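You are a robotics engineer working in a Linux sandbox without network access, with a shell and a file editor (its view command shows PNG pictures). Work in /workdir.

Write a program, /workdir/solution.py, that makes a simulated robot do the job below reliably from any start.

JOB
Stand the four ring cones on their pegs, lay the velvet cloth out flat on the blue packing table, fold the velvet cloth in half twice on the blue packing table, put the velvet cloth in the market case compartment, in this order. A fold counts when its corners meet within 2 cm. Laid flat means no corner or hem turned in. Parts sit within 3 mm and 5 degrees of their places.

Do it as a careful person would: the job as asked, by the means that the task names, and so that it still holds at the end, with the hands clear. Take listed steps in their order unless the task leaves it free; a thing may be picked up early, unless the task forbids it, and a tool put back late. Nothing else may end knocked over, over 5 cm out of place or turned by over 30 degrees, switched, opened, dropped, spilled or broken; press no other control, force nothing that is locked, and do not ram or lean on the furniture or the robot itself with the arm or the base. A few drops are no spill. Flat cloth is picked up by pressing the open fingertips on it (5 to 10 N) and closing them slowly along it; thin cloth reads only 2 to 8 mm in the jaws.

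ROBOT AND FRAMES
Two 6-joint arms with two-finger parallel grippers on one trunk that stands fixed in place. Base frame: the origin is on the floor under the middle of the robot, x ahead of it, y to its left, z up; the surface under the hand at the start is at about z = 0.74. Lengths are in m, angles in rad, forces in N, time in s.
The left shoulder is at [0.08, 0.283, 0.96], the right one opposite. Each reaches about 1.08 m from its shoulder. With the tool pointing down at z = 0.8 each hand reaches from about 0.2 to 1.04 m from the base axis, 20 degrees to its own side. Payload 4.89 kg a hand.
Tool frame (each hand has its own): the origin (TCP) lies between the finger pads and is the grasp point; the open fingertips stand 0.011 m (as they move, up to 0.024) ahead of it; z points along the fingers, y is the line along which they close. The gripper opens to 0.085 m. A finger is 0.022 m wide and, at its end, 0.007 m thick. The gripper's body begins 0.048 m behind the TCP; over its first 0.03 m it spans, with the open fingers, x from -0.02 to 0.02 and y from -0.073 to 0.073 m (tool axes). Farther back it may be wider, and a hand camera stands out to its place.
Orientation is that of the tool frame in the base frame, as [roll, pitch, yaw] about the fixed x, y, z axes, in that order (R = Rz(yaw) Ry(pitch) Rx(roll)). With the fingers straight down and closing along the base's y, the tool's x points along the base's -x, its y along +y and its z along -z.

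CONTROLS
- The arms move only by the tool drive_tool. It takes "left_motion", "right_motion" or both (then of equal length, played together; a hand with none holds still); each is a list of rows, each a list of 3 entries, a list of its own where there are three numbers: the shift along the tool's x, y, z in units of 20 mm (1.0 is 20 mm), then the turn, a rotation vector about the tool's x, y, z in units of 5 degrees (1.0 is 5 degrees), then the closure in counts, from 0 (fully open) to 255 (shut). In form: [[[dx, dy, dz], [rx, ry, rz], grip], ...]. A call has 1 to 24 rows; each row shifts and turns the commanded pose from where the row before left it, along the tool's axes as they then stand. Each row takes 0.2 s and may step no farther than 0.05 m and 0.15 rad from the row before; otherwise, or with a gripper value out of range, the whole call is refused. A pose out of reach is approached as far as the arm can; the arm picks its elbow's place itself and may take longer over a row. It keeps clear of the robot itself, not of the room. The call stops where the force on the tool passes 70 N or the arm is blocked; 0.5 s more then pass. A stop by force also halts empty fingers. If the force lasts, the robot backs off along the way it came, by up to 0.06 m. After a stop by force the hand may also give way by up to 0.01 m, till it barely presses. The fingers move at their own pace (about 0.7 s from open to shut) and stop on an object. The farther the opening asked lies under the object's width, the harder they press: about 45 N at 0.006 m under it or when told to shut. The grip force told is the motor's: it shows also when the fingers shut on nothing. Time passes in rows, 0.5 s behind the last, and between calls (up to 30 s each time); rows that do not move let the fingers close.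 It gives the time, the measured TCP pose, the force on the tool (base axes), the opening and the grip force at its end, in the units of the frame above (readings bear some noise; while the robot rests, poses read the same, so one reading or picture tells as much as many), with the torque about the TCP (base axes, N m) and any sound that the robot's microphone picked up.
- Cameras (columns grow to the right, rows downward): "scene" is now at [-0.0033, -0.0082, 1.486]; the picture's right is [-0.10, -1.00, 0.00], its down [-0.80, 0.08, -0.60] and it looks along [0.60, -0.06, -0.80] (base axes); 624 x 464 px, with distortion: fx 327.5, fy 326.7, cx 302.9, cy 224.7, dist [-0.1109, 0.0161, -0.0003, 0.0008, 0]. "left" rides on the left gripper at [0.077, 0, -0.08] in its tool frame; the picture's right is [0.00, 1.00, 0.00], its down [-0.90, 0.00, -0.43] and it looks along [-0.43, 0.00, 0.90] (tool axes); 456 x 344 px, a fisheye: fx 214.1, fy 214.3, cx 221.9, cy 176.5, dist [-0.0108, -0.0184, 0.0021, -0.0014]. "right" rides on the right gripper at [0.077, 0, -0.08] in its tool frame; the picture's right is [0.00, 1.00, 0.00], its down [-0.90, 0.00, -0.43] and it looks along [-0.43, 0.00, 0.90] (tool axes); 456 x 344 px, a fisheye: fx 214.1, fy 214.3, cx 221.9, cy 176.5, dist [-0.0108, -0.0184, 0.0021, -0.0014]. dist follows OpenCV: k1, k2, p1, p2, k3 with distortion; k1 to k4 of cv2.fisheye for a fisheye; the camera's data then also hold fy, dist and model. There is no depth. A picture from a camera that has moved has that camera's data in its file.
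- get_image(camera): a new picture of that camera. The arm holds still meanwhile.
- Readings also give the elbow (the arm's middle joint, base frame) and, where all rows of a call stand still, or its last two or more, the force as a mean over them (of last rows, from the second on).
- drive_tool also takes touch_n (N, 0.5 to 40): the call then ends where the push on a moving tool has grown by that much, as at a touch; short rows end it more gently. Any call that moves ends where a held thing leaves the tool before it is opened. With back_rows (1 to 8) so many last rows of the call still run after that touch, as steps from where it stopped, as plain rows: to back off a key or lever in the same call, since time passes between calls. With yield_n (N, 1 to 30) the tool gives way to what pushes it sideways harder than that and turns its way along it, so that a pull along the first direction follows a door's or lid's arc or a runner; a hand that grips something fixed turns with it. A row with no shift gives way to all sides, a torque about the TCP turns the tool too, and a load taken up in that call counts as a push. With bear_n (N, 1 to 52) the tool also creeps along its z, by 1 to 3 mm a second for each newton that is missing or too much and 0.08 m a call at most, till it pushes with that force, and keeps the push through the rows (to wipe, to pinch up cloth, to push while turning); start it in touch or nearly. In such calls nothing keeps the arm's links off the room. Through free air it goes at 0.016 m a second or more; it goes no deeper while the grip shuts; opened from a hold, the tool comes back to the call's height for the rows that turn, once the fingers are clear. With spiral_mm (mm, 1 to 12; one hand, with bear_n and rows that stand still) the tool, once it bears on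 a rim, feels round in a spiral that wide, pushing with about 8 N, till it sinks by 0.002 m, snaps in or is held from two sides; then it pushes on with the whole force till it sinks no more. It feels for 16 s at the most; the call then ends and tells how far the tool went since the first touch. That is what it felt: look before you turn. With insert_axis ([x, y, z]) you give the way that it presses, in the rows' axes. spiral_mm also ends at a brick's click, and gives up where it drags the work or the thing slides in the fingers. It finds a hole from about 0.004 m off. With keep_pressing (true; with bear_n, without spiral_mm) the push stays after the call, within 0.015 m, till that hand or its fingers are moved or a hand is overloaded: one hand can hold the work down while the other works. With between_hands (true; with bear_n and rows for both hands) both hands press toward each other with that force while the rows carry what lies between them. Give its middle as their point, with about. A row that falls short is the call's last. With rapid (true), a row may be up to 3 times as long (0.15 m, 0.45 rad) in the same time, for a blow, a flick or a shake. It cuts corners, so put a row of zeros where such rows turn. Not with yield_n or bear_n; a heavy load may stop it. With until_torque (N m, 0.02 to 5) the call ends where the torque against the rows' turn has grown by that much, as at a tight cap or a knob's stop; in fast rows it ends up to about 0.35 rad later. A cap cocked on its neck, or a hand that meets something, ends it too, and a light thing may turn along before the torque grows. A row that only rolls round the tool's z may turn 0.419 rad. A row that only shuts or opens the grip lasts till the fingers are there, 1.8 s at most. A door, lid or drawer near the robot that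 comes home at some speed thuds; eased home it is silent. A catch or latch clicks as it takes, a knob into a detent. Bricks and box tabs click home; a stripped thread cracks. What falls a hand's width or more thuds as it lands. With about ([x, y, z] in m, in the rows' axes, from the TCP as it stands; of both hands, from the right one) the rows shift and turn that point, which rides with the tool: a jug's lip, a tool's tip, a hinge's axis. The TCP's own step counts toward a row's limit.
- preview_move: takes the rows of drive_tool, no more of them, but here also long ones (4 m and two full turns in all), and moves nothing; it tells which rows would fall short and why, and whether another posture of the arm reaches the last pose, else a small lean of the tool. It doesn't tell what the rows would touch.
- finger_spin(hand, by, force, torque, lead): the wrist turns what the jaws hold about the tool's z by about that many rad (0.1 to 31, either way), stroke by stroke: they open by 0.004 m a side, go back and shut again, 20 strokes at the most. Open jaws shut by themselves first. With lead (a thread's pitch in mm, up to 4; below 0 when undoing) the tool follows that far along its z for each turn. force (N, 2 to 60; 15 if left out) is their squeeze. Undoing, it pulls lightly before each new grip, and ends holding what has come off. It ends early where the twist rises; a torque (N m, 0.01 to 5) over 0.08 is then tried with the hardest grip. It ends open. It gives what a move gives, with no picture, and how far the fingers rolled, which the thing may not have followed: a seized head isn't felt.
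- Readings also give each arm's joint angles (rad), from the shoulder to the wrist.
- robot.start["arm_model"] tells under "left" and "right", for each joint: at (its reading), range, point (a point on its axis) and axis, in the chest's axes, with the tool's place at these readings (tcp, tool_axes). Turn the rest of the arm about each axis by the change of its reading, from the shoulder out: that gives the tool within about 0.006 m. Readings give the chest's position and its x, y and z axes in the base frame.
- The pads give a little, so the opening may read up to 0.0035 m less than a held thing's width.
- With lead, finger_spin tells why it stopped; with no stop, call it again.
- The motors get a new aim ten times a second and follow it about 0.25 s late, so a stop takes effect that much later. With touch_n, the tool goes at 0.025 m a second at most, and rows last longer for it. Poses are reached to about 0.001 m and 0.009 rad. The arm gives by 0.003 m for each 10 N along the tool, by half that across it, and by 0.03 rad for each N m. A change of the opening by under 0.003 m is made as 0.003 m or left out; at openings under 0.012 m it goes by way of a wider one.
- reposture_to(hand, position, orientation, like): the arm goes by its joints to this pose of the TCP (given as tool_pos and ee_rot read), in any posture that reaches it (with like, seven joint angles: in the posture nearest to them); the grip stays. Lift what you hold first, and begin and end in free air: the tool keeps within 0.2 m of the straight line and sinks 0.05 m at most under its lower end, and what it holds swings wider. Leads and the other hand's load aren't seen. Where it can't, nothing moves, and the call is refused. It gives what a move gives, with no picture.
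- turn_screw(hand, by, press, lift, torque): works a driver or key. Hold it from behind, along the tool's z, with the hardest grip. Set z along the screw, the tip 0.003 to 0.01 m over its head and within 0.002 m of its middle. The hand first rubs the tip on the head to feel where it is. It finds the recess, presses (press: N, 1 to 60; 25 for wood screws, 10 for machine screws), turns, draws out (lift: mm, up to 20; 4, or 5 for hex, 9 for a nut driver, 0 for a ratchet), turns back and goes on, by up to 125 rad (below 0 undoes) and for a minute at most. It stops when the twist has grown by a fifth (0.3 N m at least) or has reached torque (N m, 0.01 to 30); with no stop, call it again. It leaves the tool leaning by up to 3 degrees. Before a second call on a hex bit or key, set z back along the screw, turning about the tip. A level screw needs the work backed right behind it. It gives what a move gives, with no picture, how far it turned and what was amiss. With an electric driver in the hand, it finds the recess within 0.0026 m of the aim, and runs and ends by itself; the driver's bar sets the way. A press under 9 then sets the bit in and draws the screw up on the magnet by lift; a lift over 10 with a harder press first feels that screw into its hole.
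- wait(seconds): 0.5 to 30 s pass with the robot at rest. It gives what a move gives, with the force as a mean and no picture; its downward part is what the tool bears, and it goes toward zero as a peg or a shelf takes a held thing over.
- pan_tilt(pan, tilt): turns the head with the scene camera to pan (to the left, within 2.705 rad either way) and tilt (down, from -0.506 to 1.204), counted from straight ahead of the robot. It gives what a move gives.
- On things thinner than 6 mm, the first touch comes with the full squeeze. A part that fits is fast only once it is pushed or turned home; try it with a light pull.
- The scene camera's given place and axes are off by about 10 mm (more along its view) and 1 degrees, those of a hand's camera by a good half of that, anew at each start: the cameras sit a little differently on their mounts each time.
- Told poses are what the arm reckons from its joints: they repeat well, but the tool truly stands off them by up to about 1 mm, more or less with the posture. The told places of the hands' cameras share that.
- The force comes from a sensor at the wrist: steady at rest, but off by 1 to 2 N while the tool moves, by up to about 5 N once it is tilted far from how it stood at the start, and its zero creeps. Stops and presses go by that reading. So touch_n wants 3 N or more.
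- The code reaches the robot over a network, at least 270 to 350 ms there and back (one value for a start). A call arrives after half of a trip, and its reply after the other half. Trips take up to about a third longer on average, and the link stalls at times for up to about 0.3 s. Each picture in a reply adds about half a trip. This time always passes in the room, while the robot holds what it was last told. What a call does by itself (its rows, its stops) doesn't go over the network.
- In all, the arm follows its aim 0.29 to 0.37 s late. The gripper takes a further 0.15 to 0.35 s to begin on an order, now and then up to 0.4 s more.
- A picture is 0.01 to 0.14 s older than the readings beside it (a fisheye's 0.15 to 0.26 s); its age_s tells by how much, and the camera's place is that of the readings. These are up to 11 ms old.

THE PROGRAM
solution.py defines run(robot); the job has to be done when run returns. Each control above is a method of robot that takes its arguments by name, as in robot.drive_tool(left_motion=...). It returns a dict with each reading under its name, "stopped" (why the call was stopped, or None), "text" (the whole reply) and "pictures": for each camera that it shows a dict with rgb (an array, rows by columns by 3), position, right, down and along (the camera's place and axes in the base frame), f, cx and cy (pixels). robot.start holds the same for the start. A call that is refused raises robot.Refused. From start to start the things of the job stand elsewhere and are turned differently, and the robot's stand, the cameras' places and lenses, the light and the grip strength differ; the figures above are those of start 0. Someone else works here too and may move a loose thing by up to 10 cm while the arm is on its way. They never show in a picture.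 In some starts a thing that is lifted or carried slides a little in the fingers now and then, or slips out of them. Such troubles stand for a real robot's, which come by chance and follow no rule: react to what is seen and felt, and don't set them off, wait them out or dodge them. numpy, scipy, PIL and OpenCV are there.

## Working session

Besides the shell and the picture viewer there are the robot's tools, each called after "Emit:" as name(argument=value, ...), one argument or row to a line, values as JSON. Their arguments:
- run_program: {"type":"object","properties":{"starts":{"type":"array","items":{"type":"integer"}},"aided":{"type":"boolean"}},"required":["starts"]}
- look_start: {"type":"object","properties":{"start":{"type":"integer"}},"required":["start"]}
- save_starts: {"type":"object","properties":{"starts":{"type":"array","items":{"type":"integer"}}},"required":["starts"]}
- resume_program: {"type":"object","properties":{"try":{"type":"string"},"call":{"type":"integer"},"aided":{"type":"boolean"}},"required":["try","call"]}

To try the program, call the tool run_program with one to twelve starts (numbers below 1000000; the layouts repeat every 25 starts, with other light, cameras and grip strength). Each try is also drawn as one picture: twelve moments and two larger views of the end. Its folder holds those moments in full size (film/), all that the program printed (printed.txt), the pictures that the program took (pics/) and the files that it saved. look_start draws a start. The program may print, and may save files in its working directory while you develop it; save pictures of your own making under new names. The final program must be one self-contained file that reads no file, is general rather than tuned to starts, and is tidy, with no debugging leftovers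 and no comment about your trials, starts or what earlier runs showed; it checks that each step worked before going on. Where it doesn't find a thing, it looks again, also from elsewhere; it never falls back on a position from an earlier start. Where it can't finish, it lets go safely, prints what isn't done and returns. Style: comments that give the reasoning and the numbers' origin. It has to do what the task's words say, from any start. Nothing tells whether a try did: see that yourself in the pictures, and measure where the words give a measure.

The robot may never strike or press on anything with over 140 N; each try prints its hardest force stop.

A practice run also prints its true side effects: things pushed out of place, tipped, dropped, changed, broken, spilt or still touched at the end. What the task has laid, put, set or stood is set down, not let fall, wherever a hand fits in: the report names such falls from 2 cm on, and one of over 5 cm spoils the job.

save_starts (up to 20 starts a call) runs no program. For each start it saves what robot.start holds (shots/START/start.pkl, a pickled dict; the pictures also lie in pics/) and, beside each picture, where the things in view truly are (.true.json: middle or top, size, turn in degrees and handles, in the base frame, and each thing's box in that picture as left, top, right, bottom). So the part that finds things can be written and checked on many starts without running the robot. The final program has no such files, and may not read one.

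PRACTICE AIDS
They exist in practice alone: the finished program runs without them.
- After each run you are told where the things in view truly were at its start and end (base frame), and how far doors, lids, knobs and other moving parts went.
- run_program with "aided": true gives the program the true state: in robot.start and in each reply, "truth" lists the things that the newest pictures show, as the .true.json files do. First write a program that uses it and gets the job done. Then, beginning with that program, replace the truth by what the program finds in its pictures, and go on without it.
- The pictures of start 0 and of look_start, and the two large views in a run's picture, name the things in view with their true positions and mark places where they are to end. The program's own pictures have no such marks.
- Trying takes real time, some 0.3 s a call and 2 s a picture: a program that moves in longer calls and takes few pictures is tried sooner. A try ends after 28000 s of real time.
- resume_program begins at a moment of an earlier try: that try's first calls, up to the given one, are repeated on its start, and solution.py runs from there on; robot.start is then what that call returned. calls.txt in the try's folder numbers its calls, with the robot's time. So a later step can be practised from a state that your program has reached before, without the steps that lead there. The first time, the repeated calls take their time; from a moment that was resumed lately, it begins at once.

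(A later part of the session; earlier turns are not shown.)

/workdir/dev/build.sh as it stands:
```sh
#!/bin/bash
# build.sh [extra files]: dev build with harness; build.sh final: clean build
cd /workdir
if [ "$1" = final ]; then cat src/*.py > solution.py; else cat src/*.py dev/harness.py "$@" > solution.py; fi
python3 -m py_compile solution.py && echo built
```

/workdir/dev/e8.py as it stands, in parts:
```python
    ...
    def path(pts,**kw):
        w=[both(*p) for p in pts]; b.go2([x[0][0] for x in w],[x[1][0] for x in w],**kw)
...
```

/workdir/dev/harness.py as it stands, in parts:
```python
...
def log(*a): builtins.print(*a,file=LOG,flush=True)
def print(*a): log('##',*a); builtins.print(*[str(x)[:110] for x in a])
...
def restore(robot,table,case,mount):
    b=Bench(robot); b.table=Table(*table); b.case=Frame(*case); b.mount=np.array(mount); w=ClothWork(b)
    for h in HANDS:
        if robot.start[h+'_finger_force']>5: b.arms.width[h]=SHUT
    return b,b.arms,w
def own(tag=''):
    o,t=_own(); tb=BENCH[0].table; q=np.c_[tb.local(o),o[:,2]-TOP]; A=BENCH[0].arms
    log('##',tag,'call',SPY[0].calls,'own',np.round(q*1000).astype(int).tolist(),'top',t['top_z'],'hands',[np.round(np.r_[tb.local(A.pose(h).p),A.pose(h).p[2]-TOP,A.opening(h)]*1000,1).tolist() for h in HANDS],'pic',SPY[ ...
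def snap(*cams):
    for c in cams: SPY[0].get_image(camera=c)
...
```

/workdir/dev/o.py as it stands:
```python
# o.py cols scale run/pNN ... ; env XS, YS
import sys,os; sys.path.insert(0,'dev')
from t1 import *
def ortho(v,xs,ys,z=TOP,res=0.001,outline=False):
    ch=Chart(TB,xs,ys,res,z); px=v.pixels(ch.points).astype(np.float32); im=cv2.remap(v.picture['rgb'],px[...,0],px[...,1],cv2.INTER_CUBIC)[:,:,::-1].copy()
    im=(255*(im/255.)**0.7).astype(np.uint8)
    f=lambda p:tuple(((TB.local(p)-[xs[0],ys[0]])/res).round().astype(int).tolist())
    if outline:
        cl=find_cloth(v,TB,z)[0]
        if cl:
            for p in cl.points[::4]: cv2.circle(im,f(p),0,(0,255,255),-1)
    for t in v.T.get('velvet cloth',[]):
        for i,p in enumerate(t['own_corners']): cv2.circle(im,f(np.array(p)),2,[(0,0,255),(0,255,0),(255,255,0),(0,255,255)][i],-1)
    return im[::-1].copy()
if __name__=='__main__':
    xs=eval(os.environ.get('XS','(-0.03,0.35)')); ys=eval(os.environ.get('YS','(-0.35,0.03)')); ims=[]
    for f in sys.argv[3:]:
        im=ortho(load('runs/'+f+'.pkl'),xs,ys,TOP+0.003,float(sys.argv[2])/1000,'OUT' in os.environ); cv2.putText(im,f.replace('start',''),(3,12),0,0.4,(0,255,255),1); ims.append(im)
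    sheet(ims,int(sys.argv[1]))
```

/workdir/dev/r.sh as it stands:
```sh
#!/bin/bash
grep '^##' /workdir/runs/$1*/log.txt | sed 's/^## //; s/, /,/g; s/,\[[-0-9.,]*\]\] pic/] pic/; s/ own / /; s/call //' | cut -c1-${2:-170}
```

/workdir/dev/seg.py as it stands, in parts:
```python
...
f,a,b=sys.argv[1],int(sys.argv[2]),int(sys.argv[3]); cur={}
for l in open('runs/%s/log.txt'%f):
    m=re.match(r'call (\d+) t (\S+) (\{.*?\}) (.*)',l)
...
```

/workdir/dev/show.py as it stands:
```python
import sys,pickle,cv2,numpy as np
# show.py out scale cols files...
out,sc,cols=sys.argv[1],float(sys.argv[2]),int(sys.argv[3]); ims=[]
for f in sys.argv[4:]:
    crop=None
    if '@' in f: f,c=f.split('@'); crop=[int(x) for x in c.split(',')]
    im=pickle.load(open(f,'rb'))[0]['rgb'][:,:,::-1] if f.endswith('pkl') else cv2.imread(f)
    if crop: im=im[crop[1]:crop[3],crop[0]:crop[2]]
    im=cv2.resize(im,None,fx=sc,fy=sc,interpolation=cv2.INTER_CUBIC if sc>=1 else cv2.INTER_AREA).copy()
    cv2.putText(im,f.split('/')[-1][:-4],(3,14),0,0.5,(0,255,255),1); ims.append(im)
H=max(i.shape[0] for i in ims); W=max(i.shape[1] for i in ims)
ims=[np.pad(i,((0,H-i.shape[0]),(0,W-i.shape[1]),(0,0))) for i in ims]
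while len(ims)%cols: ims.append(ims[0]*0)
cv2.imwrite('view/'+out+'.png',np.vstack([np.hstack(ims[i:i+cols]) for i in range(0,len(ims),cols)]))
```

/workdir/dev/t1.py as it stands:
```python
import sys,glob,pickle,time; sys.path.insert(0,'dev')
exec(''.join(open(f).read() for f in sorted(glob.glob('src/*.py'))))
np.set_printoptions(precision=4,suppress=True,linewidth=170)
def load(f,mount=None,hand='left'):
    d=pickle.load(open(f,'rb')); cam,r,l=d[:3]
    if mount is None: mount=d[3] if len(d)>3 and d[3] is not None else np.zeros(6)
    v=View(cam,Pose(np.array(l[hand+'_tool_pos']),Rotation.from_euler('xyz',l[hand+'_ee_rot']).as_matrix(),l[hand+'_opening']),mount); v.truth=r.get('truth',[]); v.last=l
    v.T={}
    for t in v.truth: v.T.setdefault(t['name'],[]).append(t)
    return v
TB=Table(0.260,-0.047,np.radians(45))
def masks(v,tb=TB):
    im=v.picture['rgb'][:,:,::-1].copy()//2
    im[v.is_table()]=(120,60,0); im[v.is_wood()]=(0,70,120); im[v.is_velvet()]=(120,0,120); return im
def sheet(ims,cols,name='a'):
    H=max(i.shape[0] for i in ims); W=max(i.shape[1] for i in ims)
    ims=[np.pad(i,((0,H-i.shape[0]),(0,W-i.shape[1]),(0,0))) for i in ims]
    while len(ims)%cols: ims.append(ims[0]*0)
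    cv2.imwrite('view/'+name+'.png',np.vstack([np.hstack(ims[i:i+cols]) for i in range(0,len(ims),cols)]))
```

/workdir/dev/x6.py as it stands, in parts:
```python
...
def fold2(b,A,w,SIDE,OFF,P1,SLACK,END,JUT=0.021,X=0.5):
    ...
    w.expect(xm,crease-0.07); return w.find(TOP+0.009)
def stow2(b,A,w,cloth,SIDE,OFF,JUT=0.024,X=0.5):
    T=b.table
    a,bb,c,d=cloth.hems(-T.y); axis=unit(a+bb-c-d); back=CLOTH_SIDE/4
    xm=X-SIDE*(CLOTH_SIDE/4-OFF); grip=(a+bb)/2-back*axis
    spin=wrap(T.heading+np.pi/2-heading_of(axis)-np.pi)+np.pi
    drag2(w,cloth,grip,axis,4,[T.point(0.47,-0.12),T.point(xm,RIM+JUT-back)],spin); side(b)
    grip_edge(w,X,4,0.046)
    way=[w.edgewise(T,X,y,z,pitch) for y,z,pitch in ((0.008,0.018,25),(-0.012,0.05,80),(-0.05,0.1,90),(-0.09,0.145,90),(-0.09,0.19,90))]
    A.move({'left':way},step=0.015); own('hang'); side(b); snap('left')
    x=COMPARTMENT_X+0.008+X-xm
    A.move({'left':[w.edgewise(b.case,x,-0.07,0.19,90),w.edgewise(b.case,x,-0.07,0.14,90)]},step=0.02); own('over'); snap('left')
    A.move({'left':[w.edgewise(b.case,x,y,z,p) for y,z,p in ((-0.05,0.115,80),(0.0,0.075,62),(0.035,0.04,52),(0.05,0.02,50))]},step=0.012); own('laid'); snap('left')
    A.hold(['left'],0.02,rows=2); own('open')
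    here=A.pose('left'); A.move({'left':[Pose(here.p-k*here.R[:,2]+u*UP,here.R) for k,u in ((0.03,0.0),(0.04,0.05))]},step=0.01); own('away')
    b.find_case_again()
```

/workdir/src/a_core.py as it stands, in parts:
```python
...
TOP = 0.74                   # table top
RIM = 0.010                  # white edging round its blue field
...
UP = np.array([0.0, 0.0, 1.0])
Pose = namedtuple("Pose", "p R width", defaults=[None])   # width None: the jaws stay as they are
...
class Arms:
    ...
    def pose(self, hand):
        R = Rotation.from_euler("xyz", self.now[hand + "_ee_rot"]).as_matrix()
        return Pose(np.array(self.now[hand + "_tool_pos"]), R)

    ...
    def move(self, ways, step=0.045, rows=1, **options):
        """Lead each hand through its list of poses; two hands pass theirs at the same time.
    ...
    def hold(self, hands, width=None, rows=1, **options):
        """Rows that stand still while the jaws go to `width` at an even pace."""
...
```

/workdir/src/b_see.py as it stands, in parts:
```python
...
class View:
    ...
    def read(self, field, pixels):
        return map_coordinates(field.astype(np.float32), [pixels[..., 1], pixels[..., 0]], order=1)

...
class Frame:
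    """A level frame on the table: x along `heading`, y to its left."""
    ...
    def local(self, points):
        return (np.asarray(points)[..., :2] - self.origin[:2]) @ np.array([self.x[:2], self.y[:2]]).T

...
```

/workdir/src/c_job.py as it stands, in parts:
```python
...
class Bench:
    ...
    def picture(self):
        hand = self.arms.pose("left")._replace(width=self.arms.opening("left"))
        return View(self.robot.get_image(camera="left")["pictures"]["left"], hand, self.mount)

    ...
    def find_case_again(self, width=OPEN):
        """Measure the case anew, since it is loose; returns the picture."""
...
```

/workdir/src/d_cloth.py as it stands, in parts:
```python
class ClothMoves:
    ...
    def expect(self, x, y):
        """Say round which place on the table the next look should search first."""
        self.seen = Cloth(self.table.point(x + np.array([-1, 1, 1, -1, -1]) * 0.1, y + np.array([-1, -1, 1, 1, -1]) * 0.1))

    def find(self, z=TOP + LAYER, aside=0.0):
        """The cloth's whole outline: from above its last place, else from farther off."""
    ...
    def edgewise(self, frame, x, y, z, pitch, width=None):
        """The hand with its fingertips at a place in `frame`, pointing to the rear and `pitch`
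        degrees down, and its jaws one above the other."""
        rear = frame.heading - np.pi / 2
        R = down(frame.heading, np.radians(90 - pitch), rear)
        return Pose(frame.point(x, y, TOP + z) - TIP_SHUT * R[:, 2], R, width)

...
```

View /workdir/view/b.png

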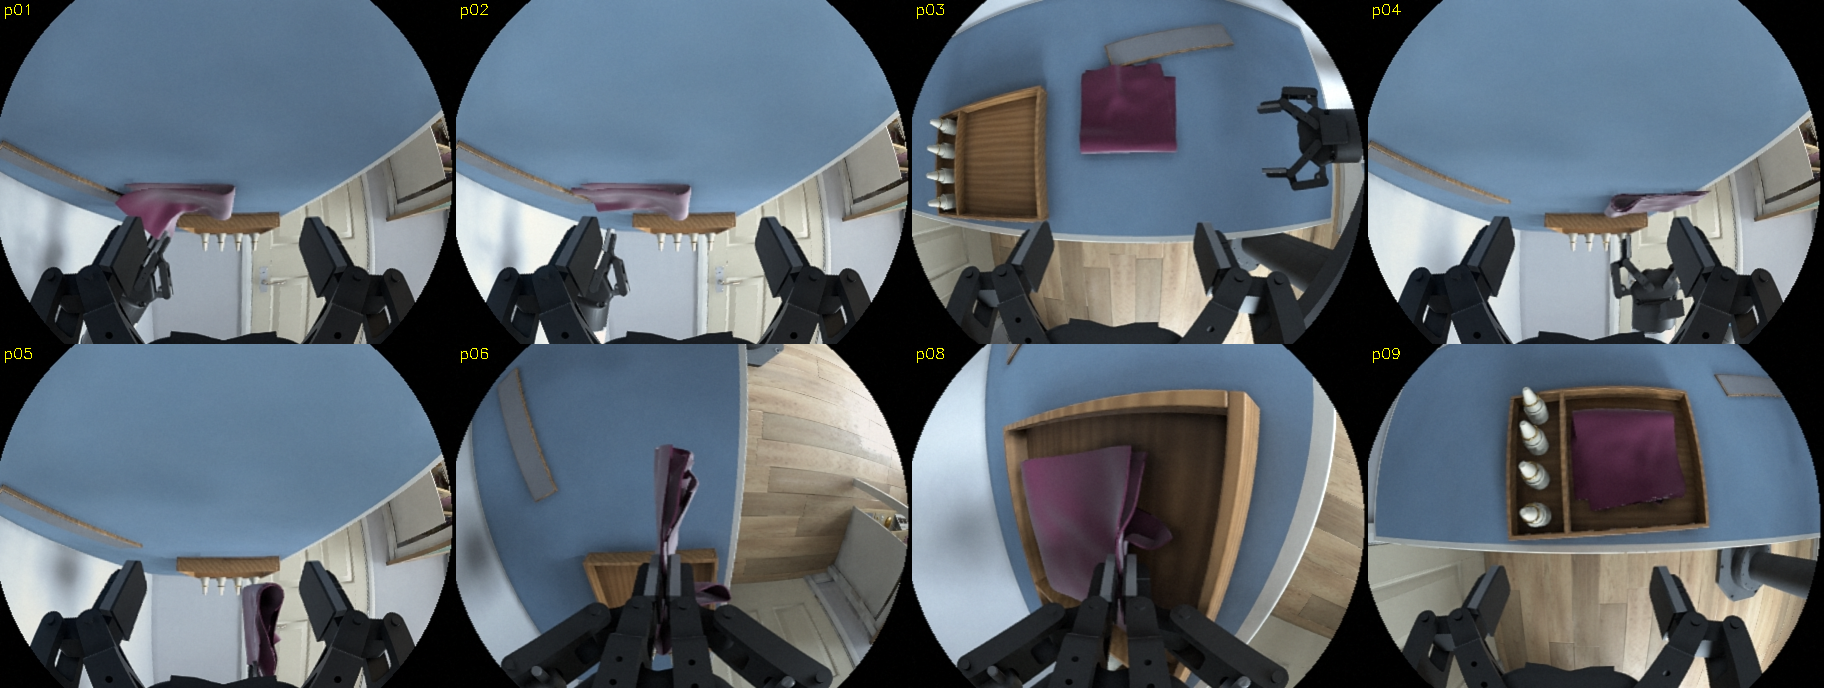

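```bash
cd /workdir && XS='(0.37,0.59)' YS='(-0.32,-0.09)' python3 dev/o.py 3 0.5 033_start22/p03 030_start22/p37 030_start22/p38
```

```text
(no output)
```

View /workdir/view/a.png

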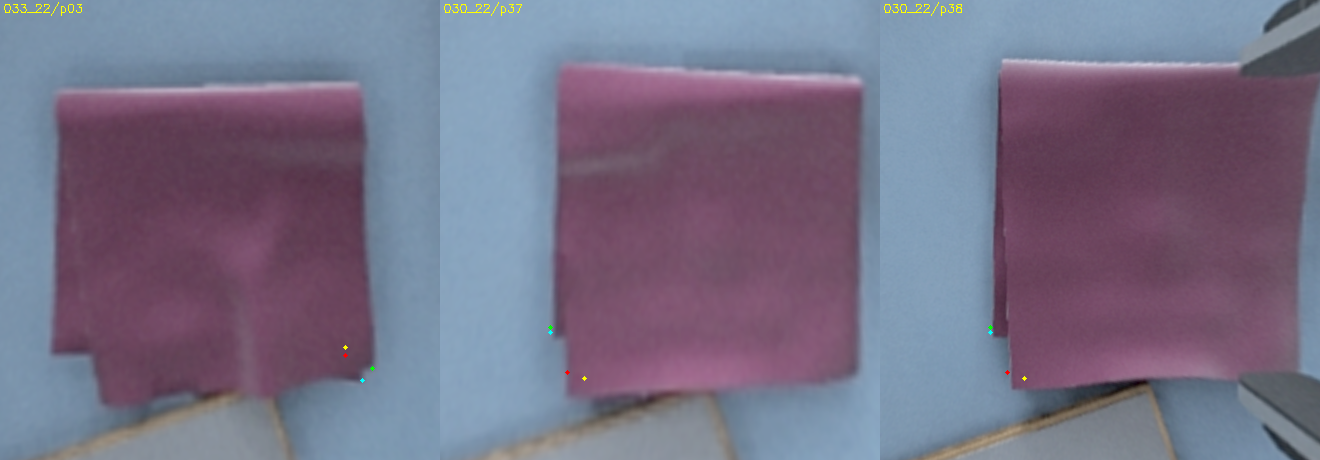

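```bash
cd /workdir && python3 - <<'E'
s=open('dev/x6.py').read()
old=s[s.index("    A.move({'left':[w.edgewise(b.case,x,-0.07,0.19,90)"):]
new='''    A.move({'left':[w.edgewise(b.case,x,-0.09,0.19,90),w.edgewise(b.case,x,-0.09,0.135,90)]},step=0.02); own('over')
    R=0.125
    arc=[w.edgewise(b.case,x,-0.09+0.018*(90-g)/75+R*np.cos(np.radians(g)),0.01+R*np.sin(np.radians(g)),max(40,g+8*np.sin(np.radians(2*g)))) for g in range(85,14,-5)]
    A.move({'left':arc[:9]},step=0.012); own('45'); snap('left')
    A.move({'left':arc[9:]},step=0.012); own('laid'); snap('left')
    A.hold(['left'],0.02,rows=2); own('open')
    here=A.pose('left'); A.move({'left':[Pose(here.p-k*here.R[:,2]+u*UP,here.R) for k,u in ((0.03,0.0),(0.04,0.05))]},step=0.01); own('away')
    b.find_case_again()
'''
s=s.replace(old,new)
open('dev/x6.py','w').write(s)
E
cat > dev/x7.py <<'E'
def dev_run(robot):
    b,A,w=restore(robot,[0.262,-0.0489,0.7904],[0.8814,0.3951,0.848],[0.007,-0.0013,-0.0041,0.0123,0.0006,0.0008])
    cloth=fold2(b,A,w,-1,0.068,1.35,0.010,165)
    stow2(b,A,w,cloth,-1,0.045)
E
dev/build.sh dev/x6.py dev/x7.py
```

```text
built
```

Emit:
resume_program(
  try="030_start22",
  call=148,
  aided=true,
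)

```text
start 22: the program ran to its end; ended at 491 s after 51 calls; force stops 0; side effects: none; picture: runs/034_start22/film.png
truly, at the start (base frame, m): market case middle [0.617, 0.123, 0.756], turned -133.0 degrees; ring cone middle [0.825, 0.072, 0.786], turned 154.0 degrees; ring cone middle [0.797, 0.015, 0.786], turned 154.0 degrees; ring cone middle [0.769, -0.043, 0.786], turned 154.0 degrees; ring cone middle [0.741, -0.1, 0.786], turned 154.0 degrees; velvet cloth middle [0.949, 0.301, 0.755], its own corners [[0.97, 0.364, 0.741], [0.883, 0.323, 0.741], [0.879, 0.163, 0.741], [1.029, 0.34, 0.741]], 35% lying open; blue packing table top [0.902, 0.23, 0.74], turned 135.0 degrees; market case compartment top [0.59, 0.094, 0.746], turned -133.0 degrees; grey cone board middle [0.783, -0.014, 0.743], turned -116.0 degrees
truly, at the end (base frame, m): market case middle [0.881, 0.396, 0.756], turned -132.0 degrees; ring cone middle [0.888, 0.521, 0.786], turned -177.0 degrees; ring cone middle [0.927, 0.486, 0.786], turned -178.0 degrees; ring cone middle [0.966, 0.452, 0.786], turned -177.0 degrees; ring cone middle [1.004, 0.417, 0.786], turned 163.0 degrees; velvet cloth middle [0.856, 0.372, 0.753], its own corners [[0.759, 0.388, 0.747], [0.761, 0.368, 0.754], [0.755, 0.381, 0.752], [0.76, 0.384, 0.749]], 26% lying open; blue packing table top [0.902, 0.23, 0.74], turned 135.0 degrees; market case compartment top [0.855, 0.366, 0.746], turned -132.0 degrees; grey cone board middle [0.783, -0.014, 0.743], turned -116.0 degrees
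```

```bash
cd /workdir; dev/r.sh 034 | tail -n +4; python3 dev/show.py b 1.0 4 runs/034_start22/p0{1,2,3,5,6,7,8,9}.pkl
```

```text
gripped 17 [[562,-268,1],[562,30,-1],[562,34,1],[560,-260,12]] top 0.752 hands [[500.3,36.2,3.7,2.4]] pic 1
g 34.7
90 18 [[562,-268,1],[552,-89,147],[564,-113,150],[560,-260,12]] top 0.891 hands [[500.7,-119.1,156.0,2.4]] pic 1
end 19 [[562,-268,1],[559,-235,65],[546,-266,42],[560,-260,12]] top 0.806 hands [[499.2,-239.9,67.5,2.4]] pic 1
open 21 [[562,-268,1],[556,-262,36],[552,-270,35],[559,-261,13]] top 0.794 hands [[499.4,-239.8,67.6,29.6]] pic 2
back 22 [[562,-268,1],[567,-266,15],[561,-274,13],[562,-264,5]] top 0.764 hands [[500.4,-266.5,65.6,29.6]] pic 2
away 24 [[562,-268,1],[567,-266,15],[561,-274,13],[562,-264,5]] top 0.764 hands [[499.2,-262.6,120.6,29.6]] pic 3
find 26 [[562,-268,1],[567,-266,15],[561,-274,13],[562,-264,5]] open 0.26 top 0.764 quad [[568,-125],[423,-124],[418,-274],[571,-273]] sides [144,149,153,147] miss 0.004 
dragged 33 [[460,27,-5],[454,25,10],[459,34,8],[460,23,4]] top 0.764 hands [[528.4,-40.0,63.4,85.3]] pic 4
in 37 [[460,27,-5],[454,25,10],[459,34,8],[460,23,4]] top 0.764 hands [[500.0,36.9,2.3,45.9]] pic 5
gripped 39 [[461,27,0],[454,25,6],[458,33,7],[460,23,3]] top 0.764 hands [[499.8,36.7,6.8,4.1]] pic 5
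g 34.6
hang 40 [[462,-86,203],[456,-99,201],[460,-91,204],[463,-84,196]] top 0.95 hands [[499.8,-90.0,213.9,4.1]] pic 5
over 43 [[659,-219,148],[654,-231,145],[657,-223,149],[660,-218,140]] top 0.895 hands [[697.3,-220.9,159.1,4.1]] pic 7
45 44 [[651,-112,104],[645,-120,108],[651,-113,112],[653,-114,101]] top 0.854 hands [[690.0,-108.0,117.8,4.1]] pic 7
laid 46 [[651,-69,44],[643,-77,50],[649,-68,53],[652,-72,42]] top 0.797 hands [[688.1,-64.2,57.8,4.1]] pic 8
open 48 [[653,-60,34],[646,-67,34],[650,-57,39],[654,-64,31]] top 0.792 hands [[687.9,-64.2,57.4,20.1]] pic 9
away 49 [[660,-46,7],[647,-61,14],[652,-48,12],[658,-49,9]] top 0.772 hands [[686.2,-33.1,132.9,20.1]] pic 9
case [0.8816 0.3952 0.8483] table [ 0.262  -0.0489  0.7904] mount [ 0.007  -0.0013 -0.0041  0.0123  0.0006  0.0008] pic 10
case err [ 0.5848 -0.8375] 0.6
real 402 t 490.6
```

View /workdir/view/b.png

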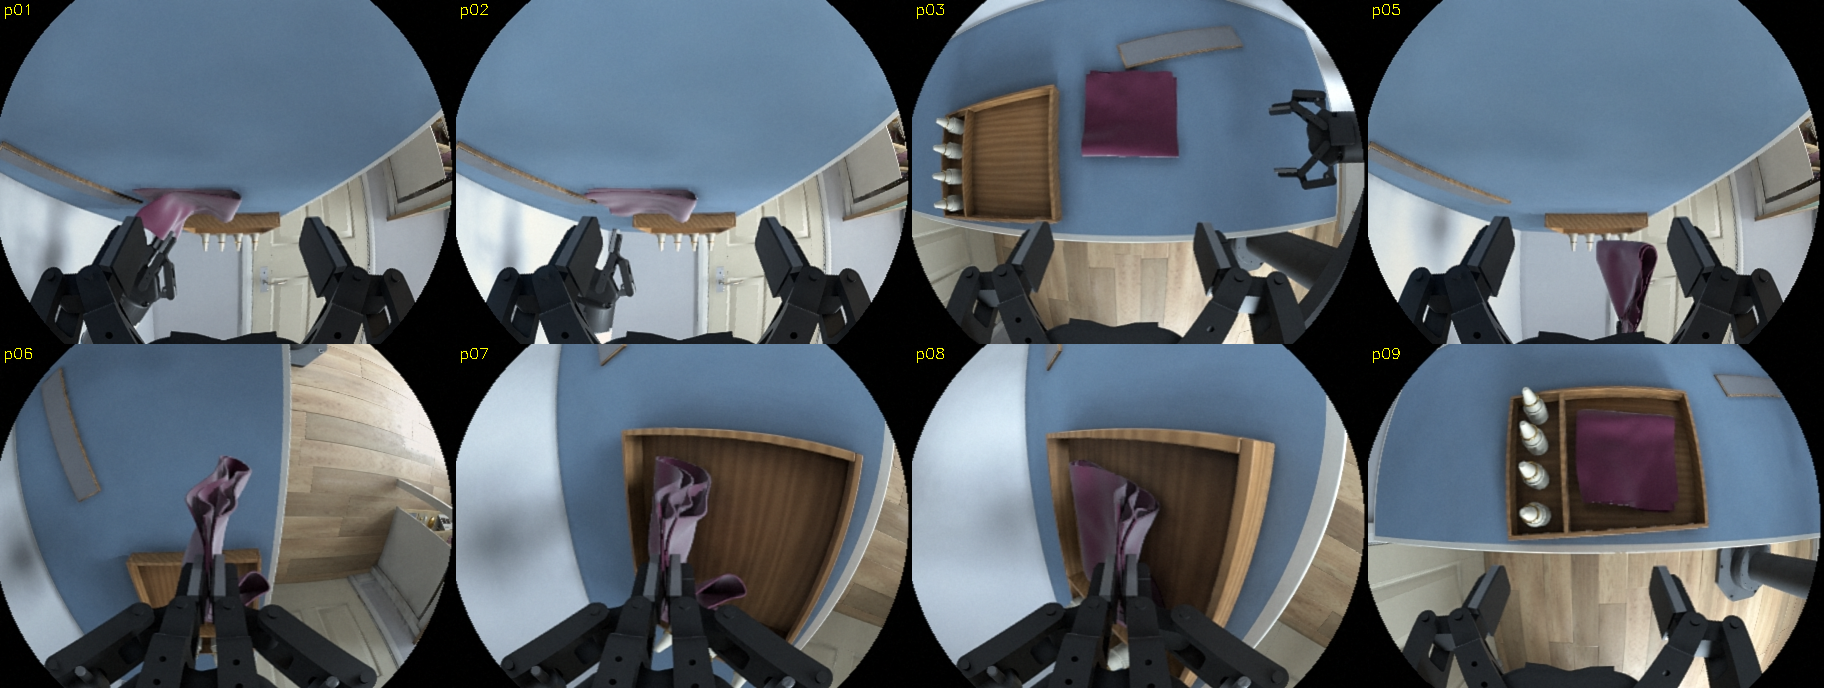

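```bash
cd /workdir
python3 - <<'E'
s=open('dev/x6.py').read()
s=s.replace("def stow2(b,A,w,cloth,SIDE,OFF,","def stow2(b,A,w,cloth,SIDE,OFF,LOW,DRAG,")
old=s[s.index("    way=[w.edgewise(T,X,y,z,pitch)"):s.index("    A.move({'left':way}")]
s=s.replace(old,"""    R=0.125
    way=[w.edgewise(T,X,RIM+0.0025-R+R*np.cos(np.radians(g)),0.005+R*np.sin(np.radians(g)),min(90,g+20*np.sin(np.radians(2*g))+5)) for g in range(5,91,5)]+[w.edgewise(T,X,-0.11,0.19,90)]
""")
s=s.replace("-0.09+0.018*(90-g)/75+R","-0.09+DRAG*(90-g)/(90-LOW)+R").replace("range(85,14,-5)","range(85,LOW-1,-5)")
open('dev/x6.py','w').write(s)
E
cat > dev/x7.py <<'E'
def dev_run(robot):
    b,A,w=restore(robot,[0.262,-0.0489,0.7904],[0.8814,0.3951,0.848],[0.007,-0.0013,-0.0041,0.0123,0.0006,0.0008])
    w.expect(0.5,-0.19); cloth=w.find(TOP+0.009)
    stow2(b,A,w,cloth,-1,0.04,5,0.018)
E
dev/build.sh dev/x6.py dev/x7.py; sed -n 170,174p runs/034_start22/calls.txt
```

```text
built
170 420.5 s drive_tool
171 420.8 s get_image
172 422.5 s drive_tool
173 426.3 s drive_tool
174 426.6 s get_image
```

Emit:
resume_program(
  try="034_start22",
  call=172,
  aided=true,
)

```text
start 22: the program ran to its end; ended at 495 s after 28 calls; force stops 0; side effects: none; picture: runs/035_start22/film.png
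truly, at the start (base frame, m): market case middle [0.617, 0.123, 0.756], turned -133.0 degrees; ring cone middle [0.825, 0.072, 0.786], turned 154.0 degrees; ring cone middle [0.797, 0.015, 0.786], turned 154.0 degrees; ring cone middle [0.769, -0.043, 0.786], turned 154.0 degrees; ring cone middle [0.741, -0.1, 0.786], turned 154.0 degrees; velvet cloth middle [0.949, 0.301, 0.755], its own corners [[0.97, 0.364, 0.741], [0.883, 0.323, 0.741], [0.879, 0.163, 0.741], [1.029, 0.34, 0.741]], 35% lying open; blue packing table top [0.902, 0.23, 0.74], turned 135.0 degrees; market case compartment top [0.59, 0.094, 0.746], turned -133.0 degrees; grey cone board middle [0.783, -0.014, 0.743], turned -116.0 degrees
truly, at the end (base frame, m): market case middle [0.869, 0.398, 0.756], turned -135.0 degrees; ring cone middle [0.883, 0.523, 0.786], turned 180.0 degrees; ring cone middle [0.92, 0.486, 0.786], turned 179.0 degrees; ring cone middle [0.957, 0.45, 0.786], turned 180.0 degrees; ring cone middle [0.994, 0.413, 0.786], turned 160.0 degrees; velvet cloth middle [0.841, 0.376, 0.75], its own corners [[0.742, 0.387, 0.747], [0.746, 0.37, 0.755], [0.741, 0.381, 0.754], [0.743, 0.384, 0.749]], 26% lying open; blue packing table top [0.902, 0.23, 0.74], turned 135.0 degrees; market case compartment top [0.842, 0.37, 0.746], turned -135.0 degrees; grey cone board middle [0.783, -0.014, 0.743], turned -116.0 degrees
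```

```bash
cd /workdir; dev/r.sh 035; python3 dev/show.py b 0.8 5 runs/035_start22/p0{2,3,4,5,6}.pkl
```

```text
find 2 [[562,-268,1],[567,-266,15],[561,-274,13],[562,-264,5]] open 0.26 top 0.764 quad [[568,-127],[423,-125],[417,-274],[571,-273]] sides [145,150,154,146] miss 0.004 a
dragged 9 [[466,28,-4],[459,27,10],[465,35,7],[465,24,4]] top 0.764 hands [[534.2,-40.1,62.8,85.3]] pic 1
in 13 [[466,28,-4],[459,27,10],[465,35,7],[465,24,4]] top 0.764 hands [[500.3,35.7,1.4,45.9]] pic 2
gripped 15 [[467,29,-3],[459,27,7],[464,34,8],[465,24,4]] top 0.764 hands [[500.3,35.9,5.7,4.1]] pic 2
g 34.6
hang 17 [[471,-98,207],[460,-114,204],[463,-110,210],[466,-104,201]] top 0.953 hands [[500.2,-110.3,213.7,4.1]] pic 2
over 20 [[663,-211,152],[653,-227,150],[655,-223,156],[659,-218,146]] top 0.898 hands [[692.3,-221.0,159.3,4.1]] pic 4
45 21 [[660,-104,102],[646,-119,112],[648,-114,115],[653,-113,104]] top 0.857 hands [[685.6,-109.4,117.5,4.1]] pic 4
laid 23 [[656,-60,26],[644,-69,37],[646,-66,41],[650,-67,30]] top 0.782 hands [[682.9,-61.5,42.4,4.1]] pic 5
open 25 [[652,-58,30],[643,-67,37],[647,-59,41],[649,-63,32]] top 0.783 hands [[683.3,-63.5,47.4,18.7]] pic 6
away 26 [[647,-34,7],[638,-49,15],[643,-38,14],[646,-37,9]] top 0.766 hands [[681.2,-29.2,111.6,20.4]] pic 6
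case [0.8704 0.3974 0.7999] table [ 0.262  -0.0489  0.7904] mount [ 0.007  -0.0013 -0.0041  0.0123  0.0006  0.0008] pic 7
case err [ 1.4204 -0.6115] 0.8
real 226 t 494.2
```

View /workdir/view/b.png

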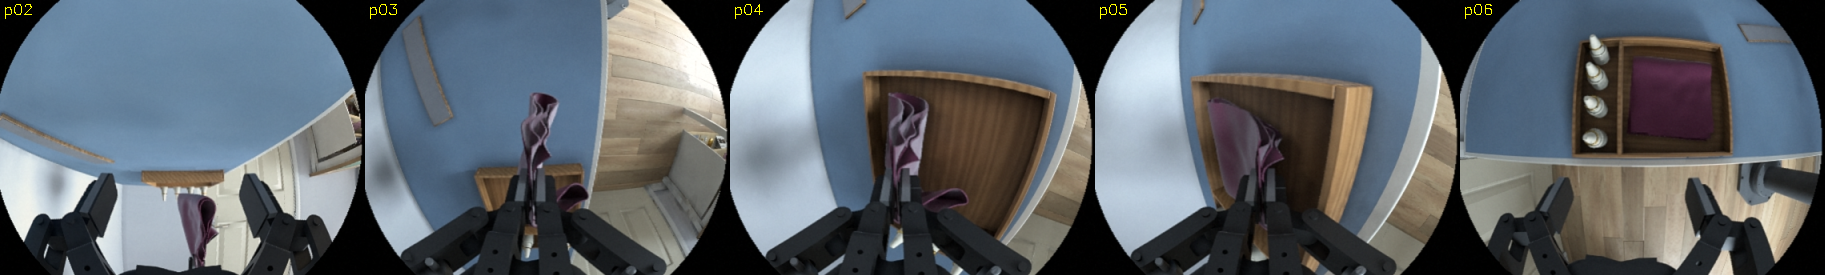

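```bash
cd /workdir
for d in runs/021_* runs/030_*; do echo "== $(basename $d): $(grep -c 'left the tool' $d/log.txt) $(grep -m1 'CONES DONE' $d/log.txt | cut -c4-)"; grep -E '^## (cones,|laying)' $d/log.txt | cut -c4-90 | uniq -c | head -4; done; grep -h 'left the tool' runs/0{21,30}_*/log.txt | grep '^call' | sed 's/, /,/g' | cut -c1-200 | head -30
```

```text
== 021_start0: 0 CONES DONE call 74 t 179.3
== 021_start12: 0 CONES DONE call 69 t 146.2
== 021_start13: 6 
      1 cones, trying again: the cone is no longer where it was
      1 cones, trying again: the cone didn't find its peg
      2 cones, trying again: the jaws didn't close on a cone
      2 cones, trying again: stopped in row 1 (left hand): the held thing left the tool; the co
== 021_start17: 0 CONES DONE call 75 t 200.7
== 021_start18: 2 
      1 cones, trying again: stopped in row 14 (left hand): the held thing left the tool; the c
     11 cones, trying again: the fingers met something beside the cone
      1 cones, trying again: the cone is no longer where it was
== 021_start19: 0 CONES DONE call 100 t 225.8
      2 cones, trying again: the fallen cone is no longer where it was
== 021_start2: 2 CONES DONE call 87 t 206.2
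      1 cones, trying again: stopped in row 7 (left hand): the held thing left the tool; the co
== 021_start22: 0 CONES DONE call 68 t 142.6
== 021_start23: 2 CONES DONE call 121 t 283.2
      1 cones, trying again: stopped in row 17 (left hand): the held thing left the tool; the c
== 021_start24: 0 CONES DONE call 70 t 155.3
== 021_start3: 2 CONES DONE call 71 t 152.8
      1 laying out, trying again: stopped in row 14 (right hand): the held thing left the tool;
      1 laying out, trying again: no two corners are within reach
== 021_start5: 2 CONES DONE call 83 t 178.2
      1 cones, trying again: stopped in row 6 (left hand): the held thing left the tool; the co
== 030_start0: 0 CONES DONE call 76 t 183.2
== 030_start1: 4 
      1 cones, trying again: stopped in row 5 (left hand): the held thing left the tool; the co
      1 cones, trying again: the cone didn't find its peg
      1 cones, while setting one down: stopped in row 5 (left hand): the held thing left the to
     11 cones, trying again: the fingers met something beside the cone
== 030_start11: 2 CONES DONE call 69 t 150.5
== 030_start12: 0 CONES DONE call 68 t 143.6
== 030_start17: 0 CONES DONE call 76 t 191.5
== 030_start19: 0 CONES DONE call 75 t 181.9
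== 030_start2: 0 CONES DONE call 75 t 187.8
== 030_start22: 0 CONES DONE call 66 t 136.0
== 030_start24: 0 CONES DONE call 71 t 158.7
== 030_start5: 2 
      1 cones, trying again: stopped in row 12 (left hand): the held thing left the tool; the c
     12 cones, trying again: the fingers met something beside the cone
== 030_start6: 2 CONES DONE call 81 t 164.8
      1 cones, trying again: stopped in row 5 (left hand): the held thing left the tool; the co
== 030_start7: 0 CONES DONE call 68 t 143.7
call 73 t 180.5 {} ([0.6452,0.2703,0.7847],0.0355,33.3,[-0.1,-0.1,1.8]) stopped in row 1 (left hand): the held thing left the tool; the commanded pose is now the measured one
call 85 t 202.2 {} ([0.647,0.2724,0.7849],0.0352,32.7,[-0.3,0.6,2.0]) stopped in row 1 (left hand): the held thing left the tool; the commanded pose is now the measured one
call 204 t 561.6 {} ([0.6468,0.3166,0.8842],0.0,25.5,[-0.1,0.4,0.2]) heard: thud | stopped in row 9 (left hand): the held thing left the tool; the commanded pose is now the measured one
call 22 t 48.2 {} ([0.645,0.2751,0.8307],0.0144,41.1,[-1.4,-1.8,1.3]) stopped in row 14 (left hand): the held thing left the tool; the commanded pose is now the measured one
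call 22 t 46.0 {} ([0.7349,0.1334,0.8291],0.0,24.2,[1.0,-0.4,0.1]) stopped in row 7 (left hand): the held thing left the tool; the commanded pose is now the measured one
call 23 t 57.8 {} ([0.6461,0.2056,0.8307],0.0,31.6,[0.1,-0.3,-0.1]) stopped in row 17 (left hand): the held thing left the tool; the commanded pose is now the measured one
call 93 t 210.8 {} ([0.6054,-0.0897,1.1278],0.0032,39.7,[-0.4,-0.6,-0.8]) ([0.4844,-0.2261,1.1346],0.0,32.4,[0.5,-0.3,0.0]) stopped in row 14 (right hand): the held thing left the tool; the commanded 
call 49 t 107.3 {} ([0.7654,0.0904,0.8292],0.0127,44.9,[-0.1,0.4,-0.4]) stopped in row 6 (left hand): the held thing left the tool; the commanded pose is now the measured one
call 37 t 81.9 {} ([0.7862,0.0916,0.8294],0.0144,39.4,[0.2,-0.4,-0.7]) stopped in row 5 (left hand): the held thing left the tool; the commanded pose is now the measured one
call 69 t 165.8 {} ([0.7073,0.1905,0.8818],0.0,20.9,[-0.1,0.5,0.1]) stopped in row 5 (left hand): the held thing left the tool; the commanded pose is now the measured one
call 139 t 339.4 {} ([0.5587,0.025,0.8009],0.0017,20.7,[-0.7,-0.3,-1.1]) ([0.4155,-0.1216,0.8019],0.0019,20.9,[-0.7,-0.3,0.0]) stopped in row 3 (left hand): the held thing left the tool; the commanded
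call 63 t 133.9 {} ([0.793,0.1938,0.8271],0.0,36.2,[-0.6,0.1,-0.2]) stopped in row 12 (left hand): the held thing left the tool; the commanded pose is now the measured one
call 62 t 129.7 {} ([0.7271,0.0074,0.8305],0.0,24.9,[0.4,-0.6,-0.1]) stopped in row 5 (left hand): the held thing left the tool; the commanded pose is now the measured one
```

```bash
cd /workdir && python3 - <<'E'
import sys; sys.path.insert(0,'dev')
from t1 import *
import re
ims=[]
for r in ('030_start1','030_start5','021_start13','021_start18','021_start2','021_start23','021_start5','030_start6'):
    L=open('runs/%s/log.txt'%r).read().split('\n')
    k=[i for i,l in enumerate(L) if l.startswith('## cones, trying')]
    idx=k[-1] if r in('030_start1','030_start5','021_start18') else k[0]
    if r=='021_start13': idx=k[2]
    cs=[l for l in L[idx:] if l.startswith('## case [')] or [l for l in L[:idx] if l.startswith('## case [')][-1:]
    n=int(cs[0].split('pic')[-1])-1
    v=load('runs/%s/p%02d.pkl'%(r,n)); c=v.T['market case'][0]; C=Frame(*c['centre'][:2],np.radians(c['yaw']+180))
    print(r,n,[(np.round(np.r_[C.local(np.array(t['centre'])),t['centre'][2]-TOP]*1000).astype(int).tolist(),t['tilt']) for t in v.T['ring cone']])
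    im=v.picture['rgb'][20:230,60:400,::-1].copy(); im=cv2.resize(im,None,fx=1.4,fy=1.4,interpolation=cv2.INTER_CUBIC); cv2.putText(im,r,(3,14),0,0.5,(0,255,255),1); ims.append(im)
sheet(ims,4)
print(v.T['ring cone'][0])
E
```

```text
030_start1 68 [([98, 79, 46], 0), ([99, 28, 47], 2), ([120, -82, 32], 72), ([78, 10, 30], 76)]
030_start5 72 [([98, 78, 46], 0), ([98, 26, 46], 0), ([98, -26, 46], 0), ([31, -23, 21], 90)]
021_start13 14 [([77, 76, 46], 0), ([13, -218, 46], 0), ([-49, -200, 46], 0), ([-110, -183, 46], 0)]
021_start18 50 [([38, 70, 46], 0), ([98, 78, 46], 0), ([98, 25, 46], 0), ([97, -26, 46], 0)]
021_start2 8 [([191, -181, 40], 0), ([153, -246, 46], 0), ([89, -244, 46], 0), ([25, -241, 46], 0)]
021_start23 8 [([99, -190, 46], 0), ([36, 13, 46], 0), ([-29, -174, 46], 0), ([-92, -166, 46], 0)]
021_start5 14 [([98, 79, 46], 0), ([98, 26, 46], 0), ([6, -146, 40], 0), ([-93, -247, 46], 0)]
030_start6 17 [([99, 78, 46], 0), ([98, 26, 46], 0), ([98, -26, 46], 0), ([-53, -224, 46], 0)]
{'name': 'ring cone', 'centre': [0.653, 0.246, 0.786], 'size': [0.03, 0.03, 0.08], 'yaw': 176.0, 'tilt': 0, 'foot_top_z': [0.746, 0.826]}
```

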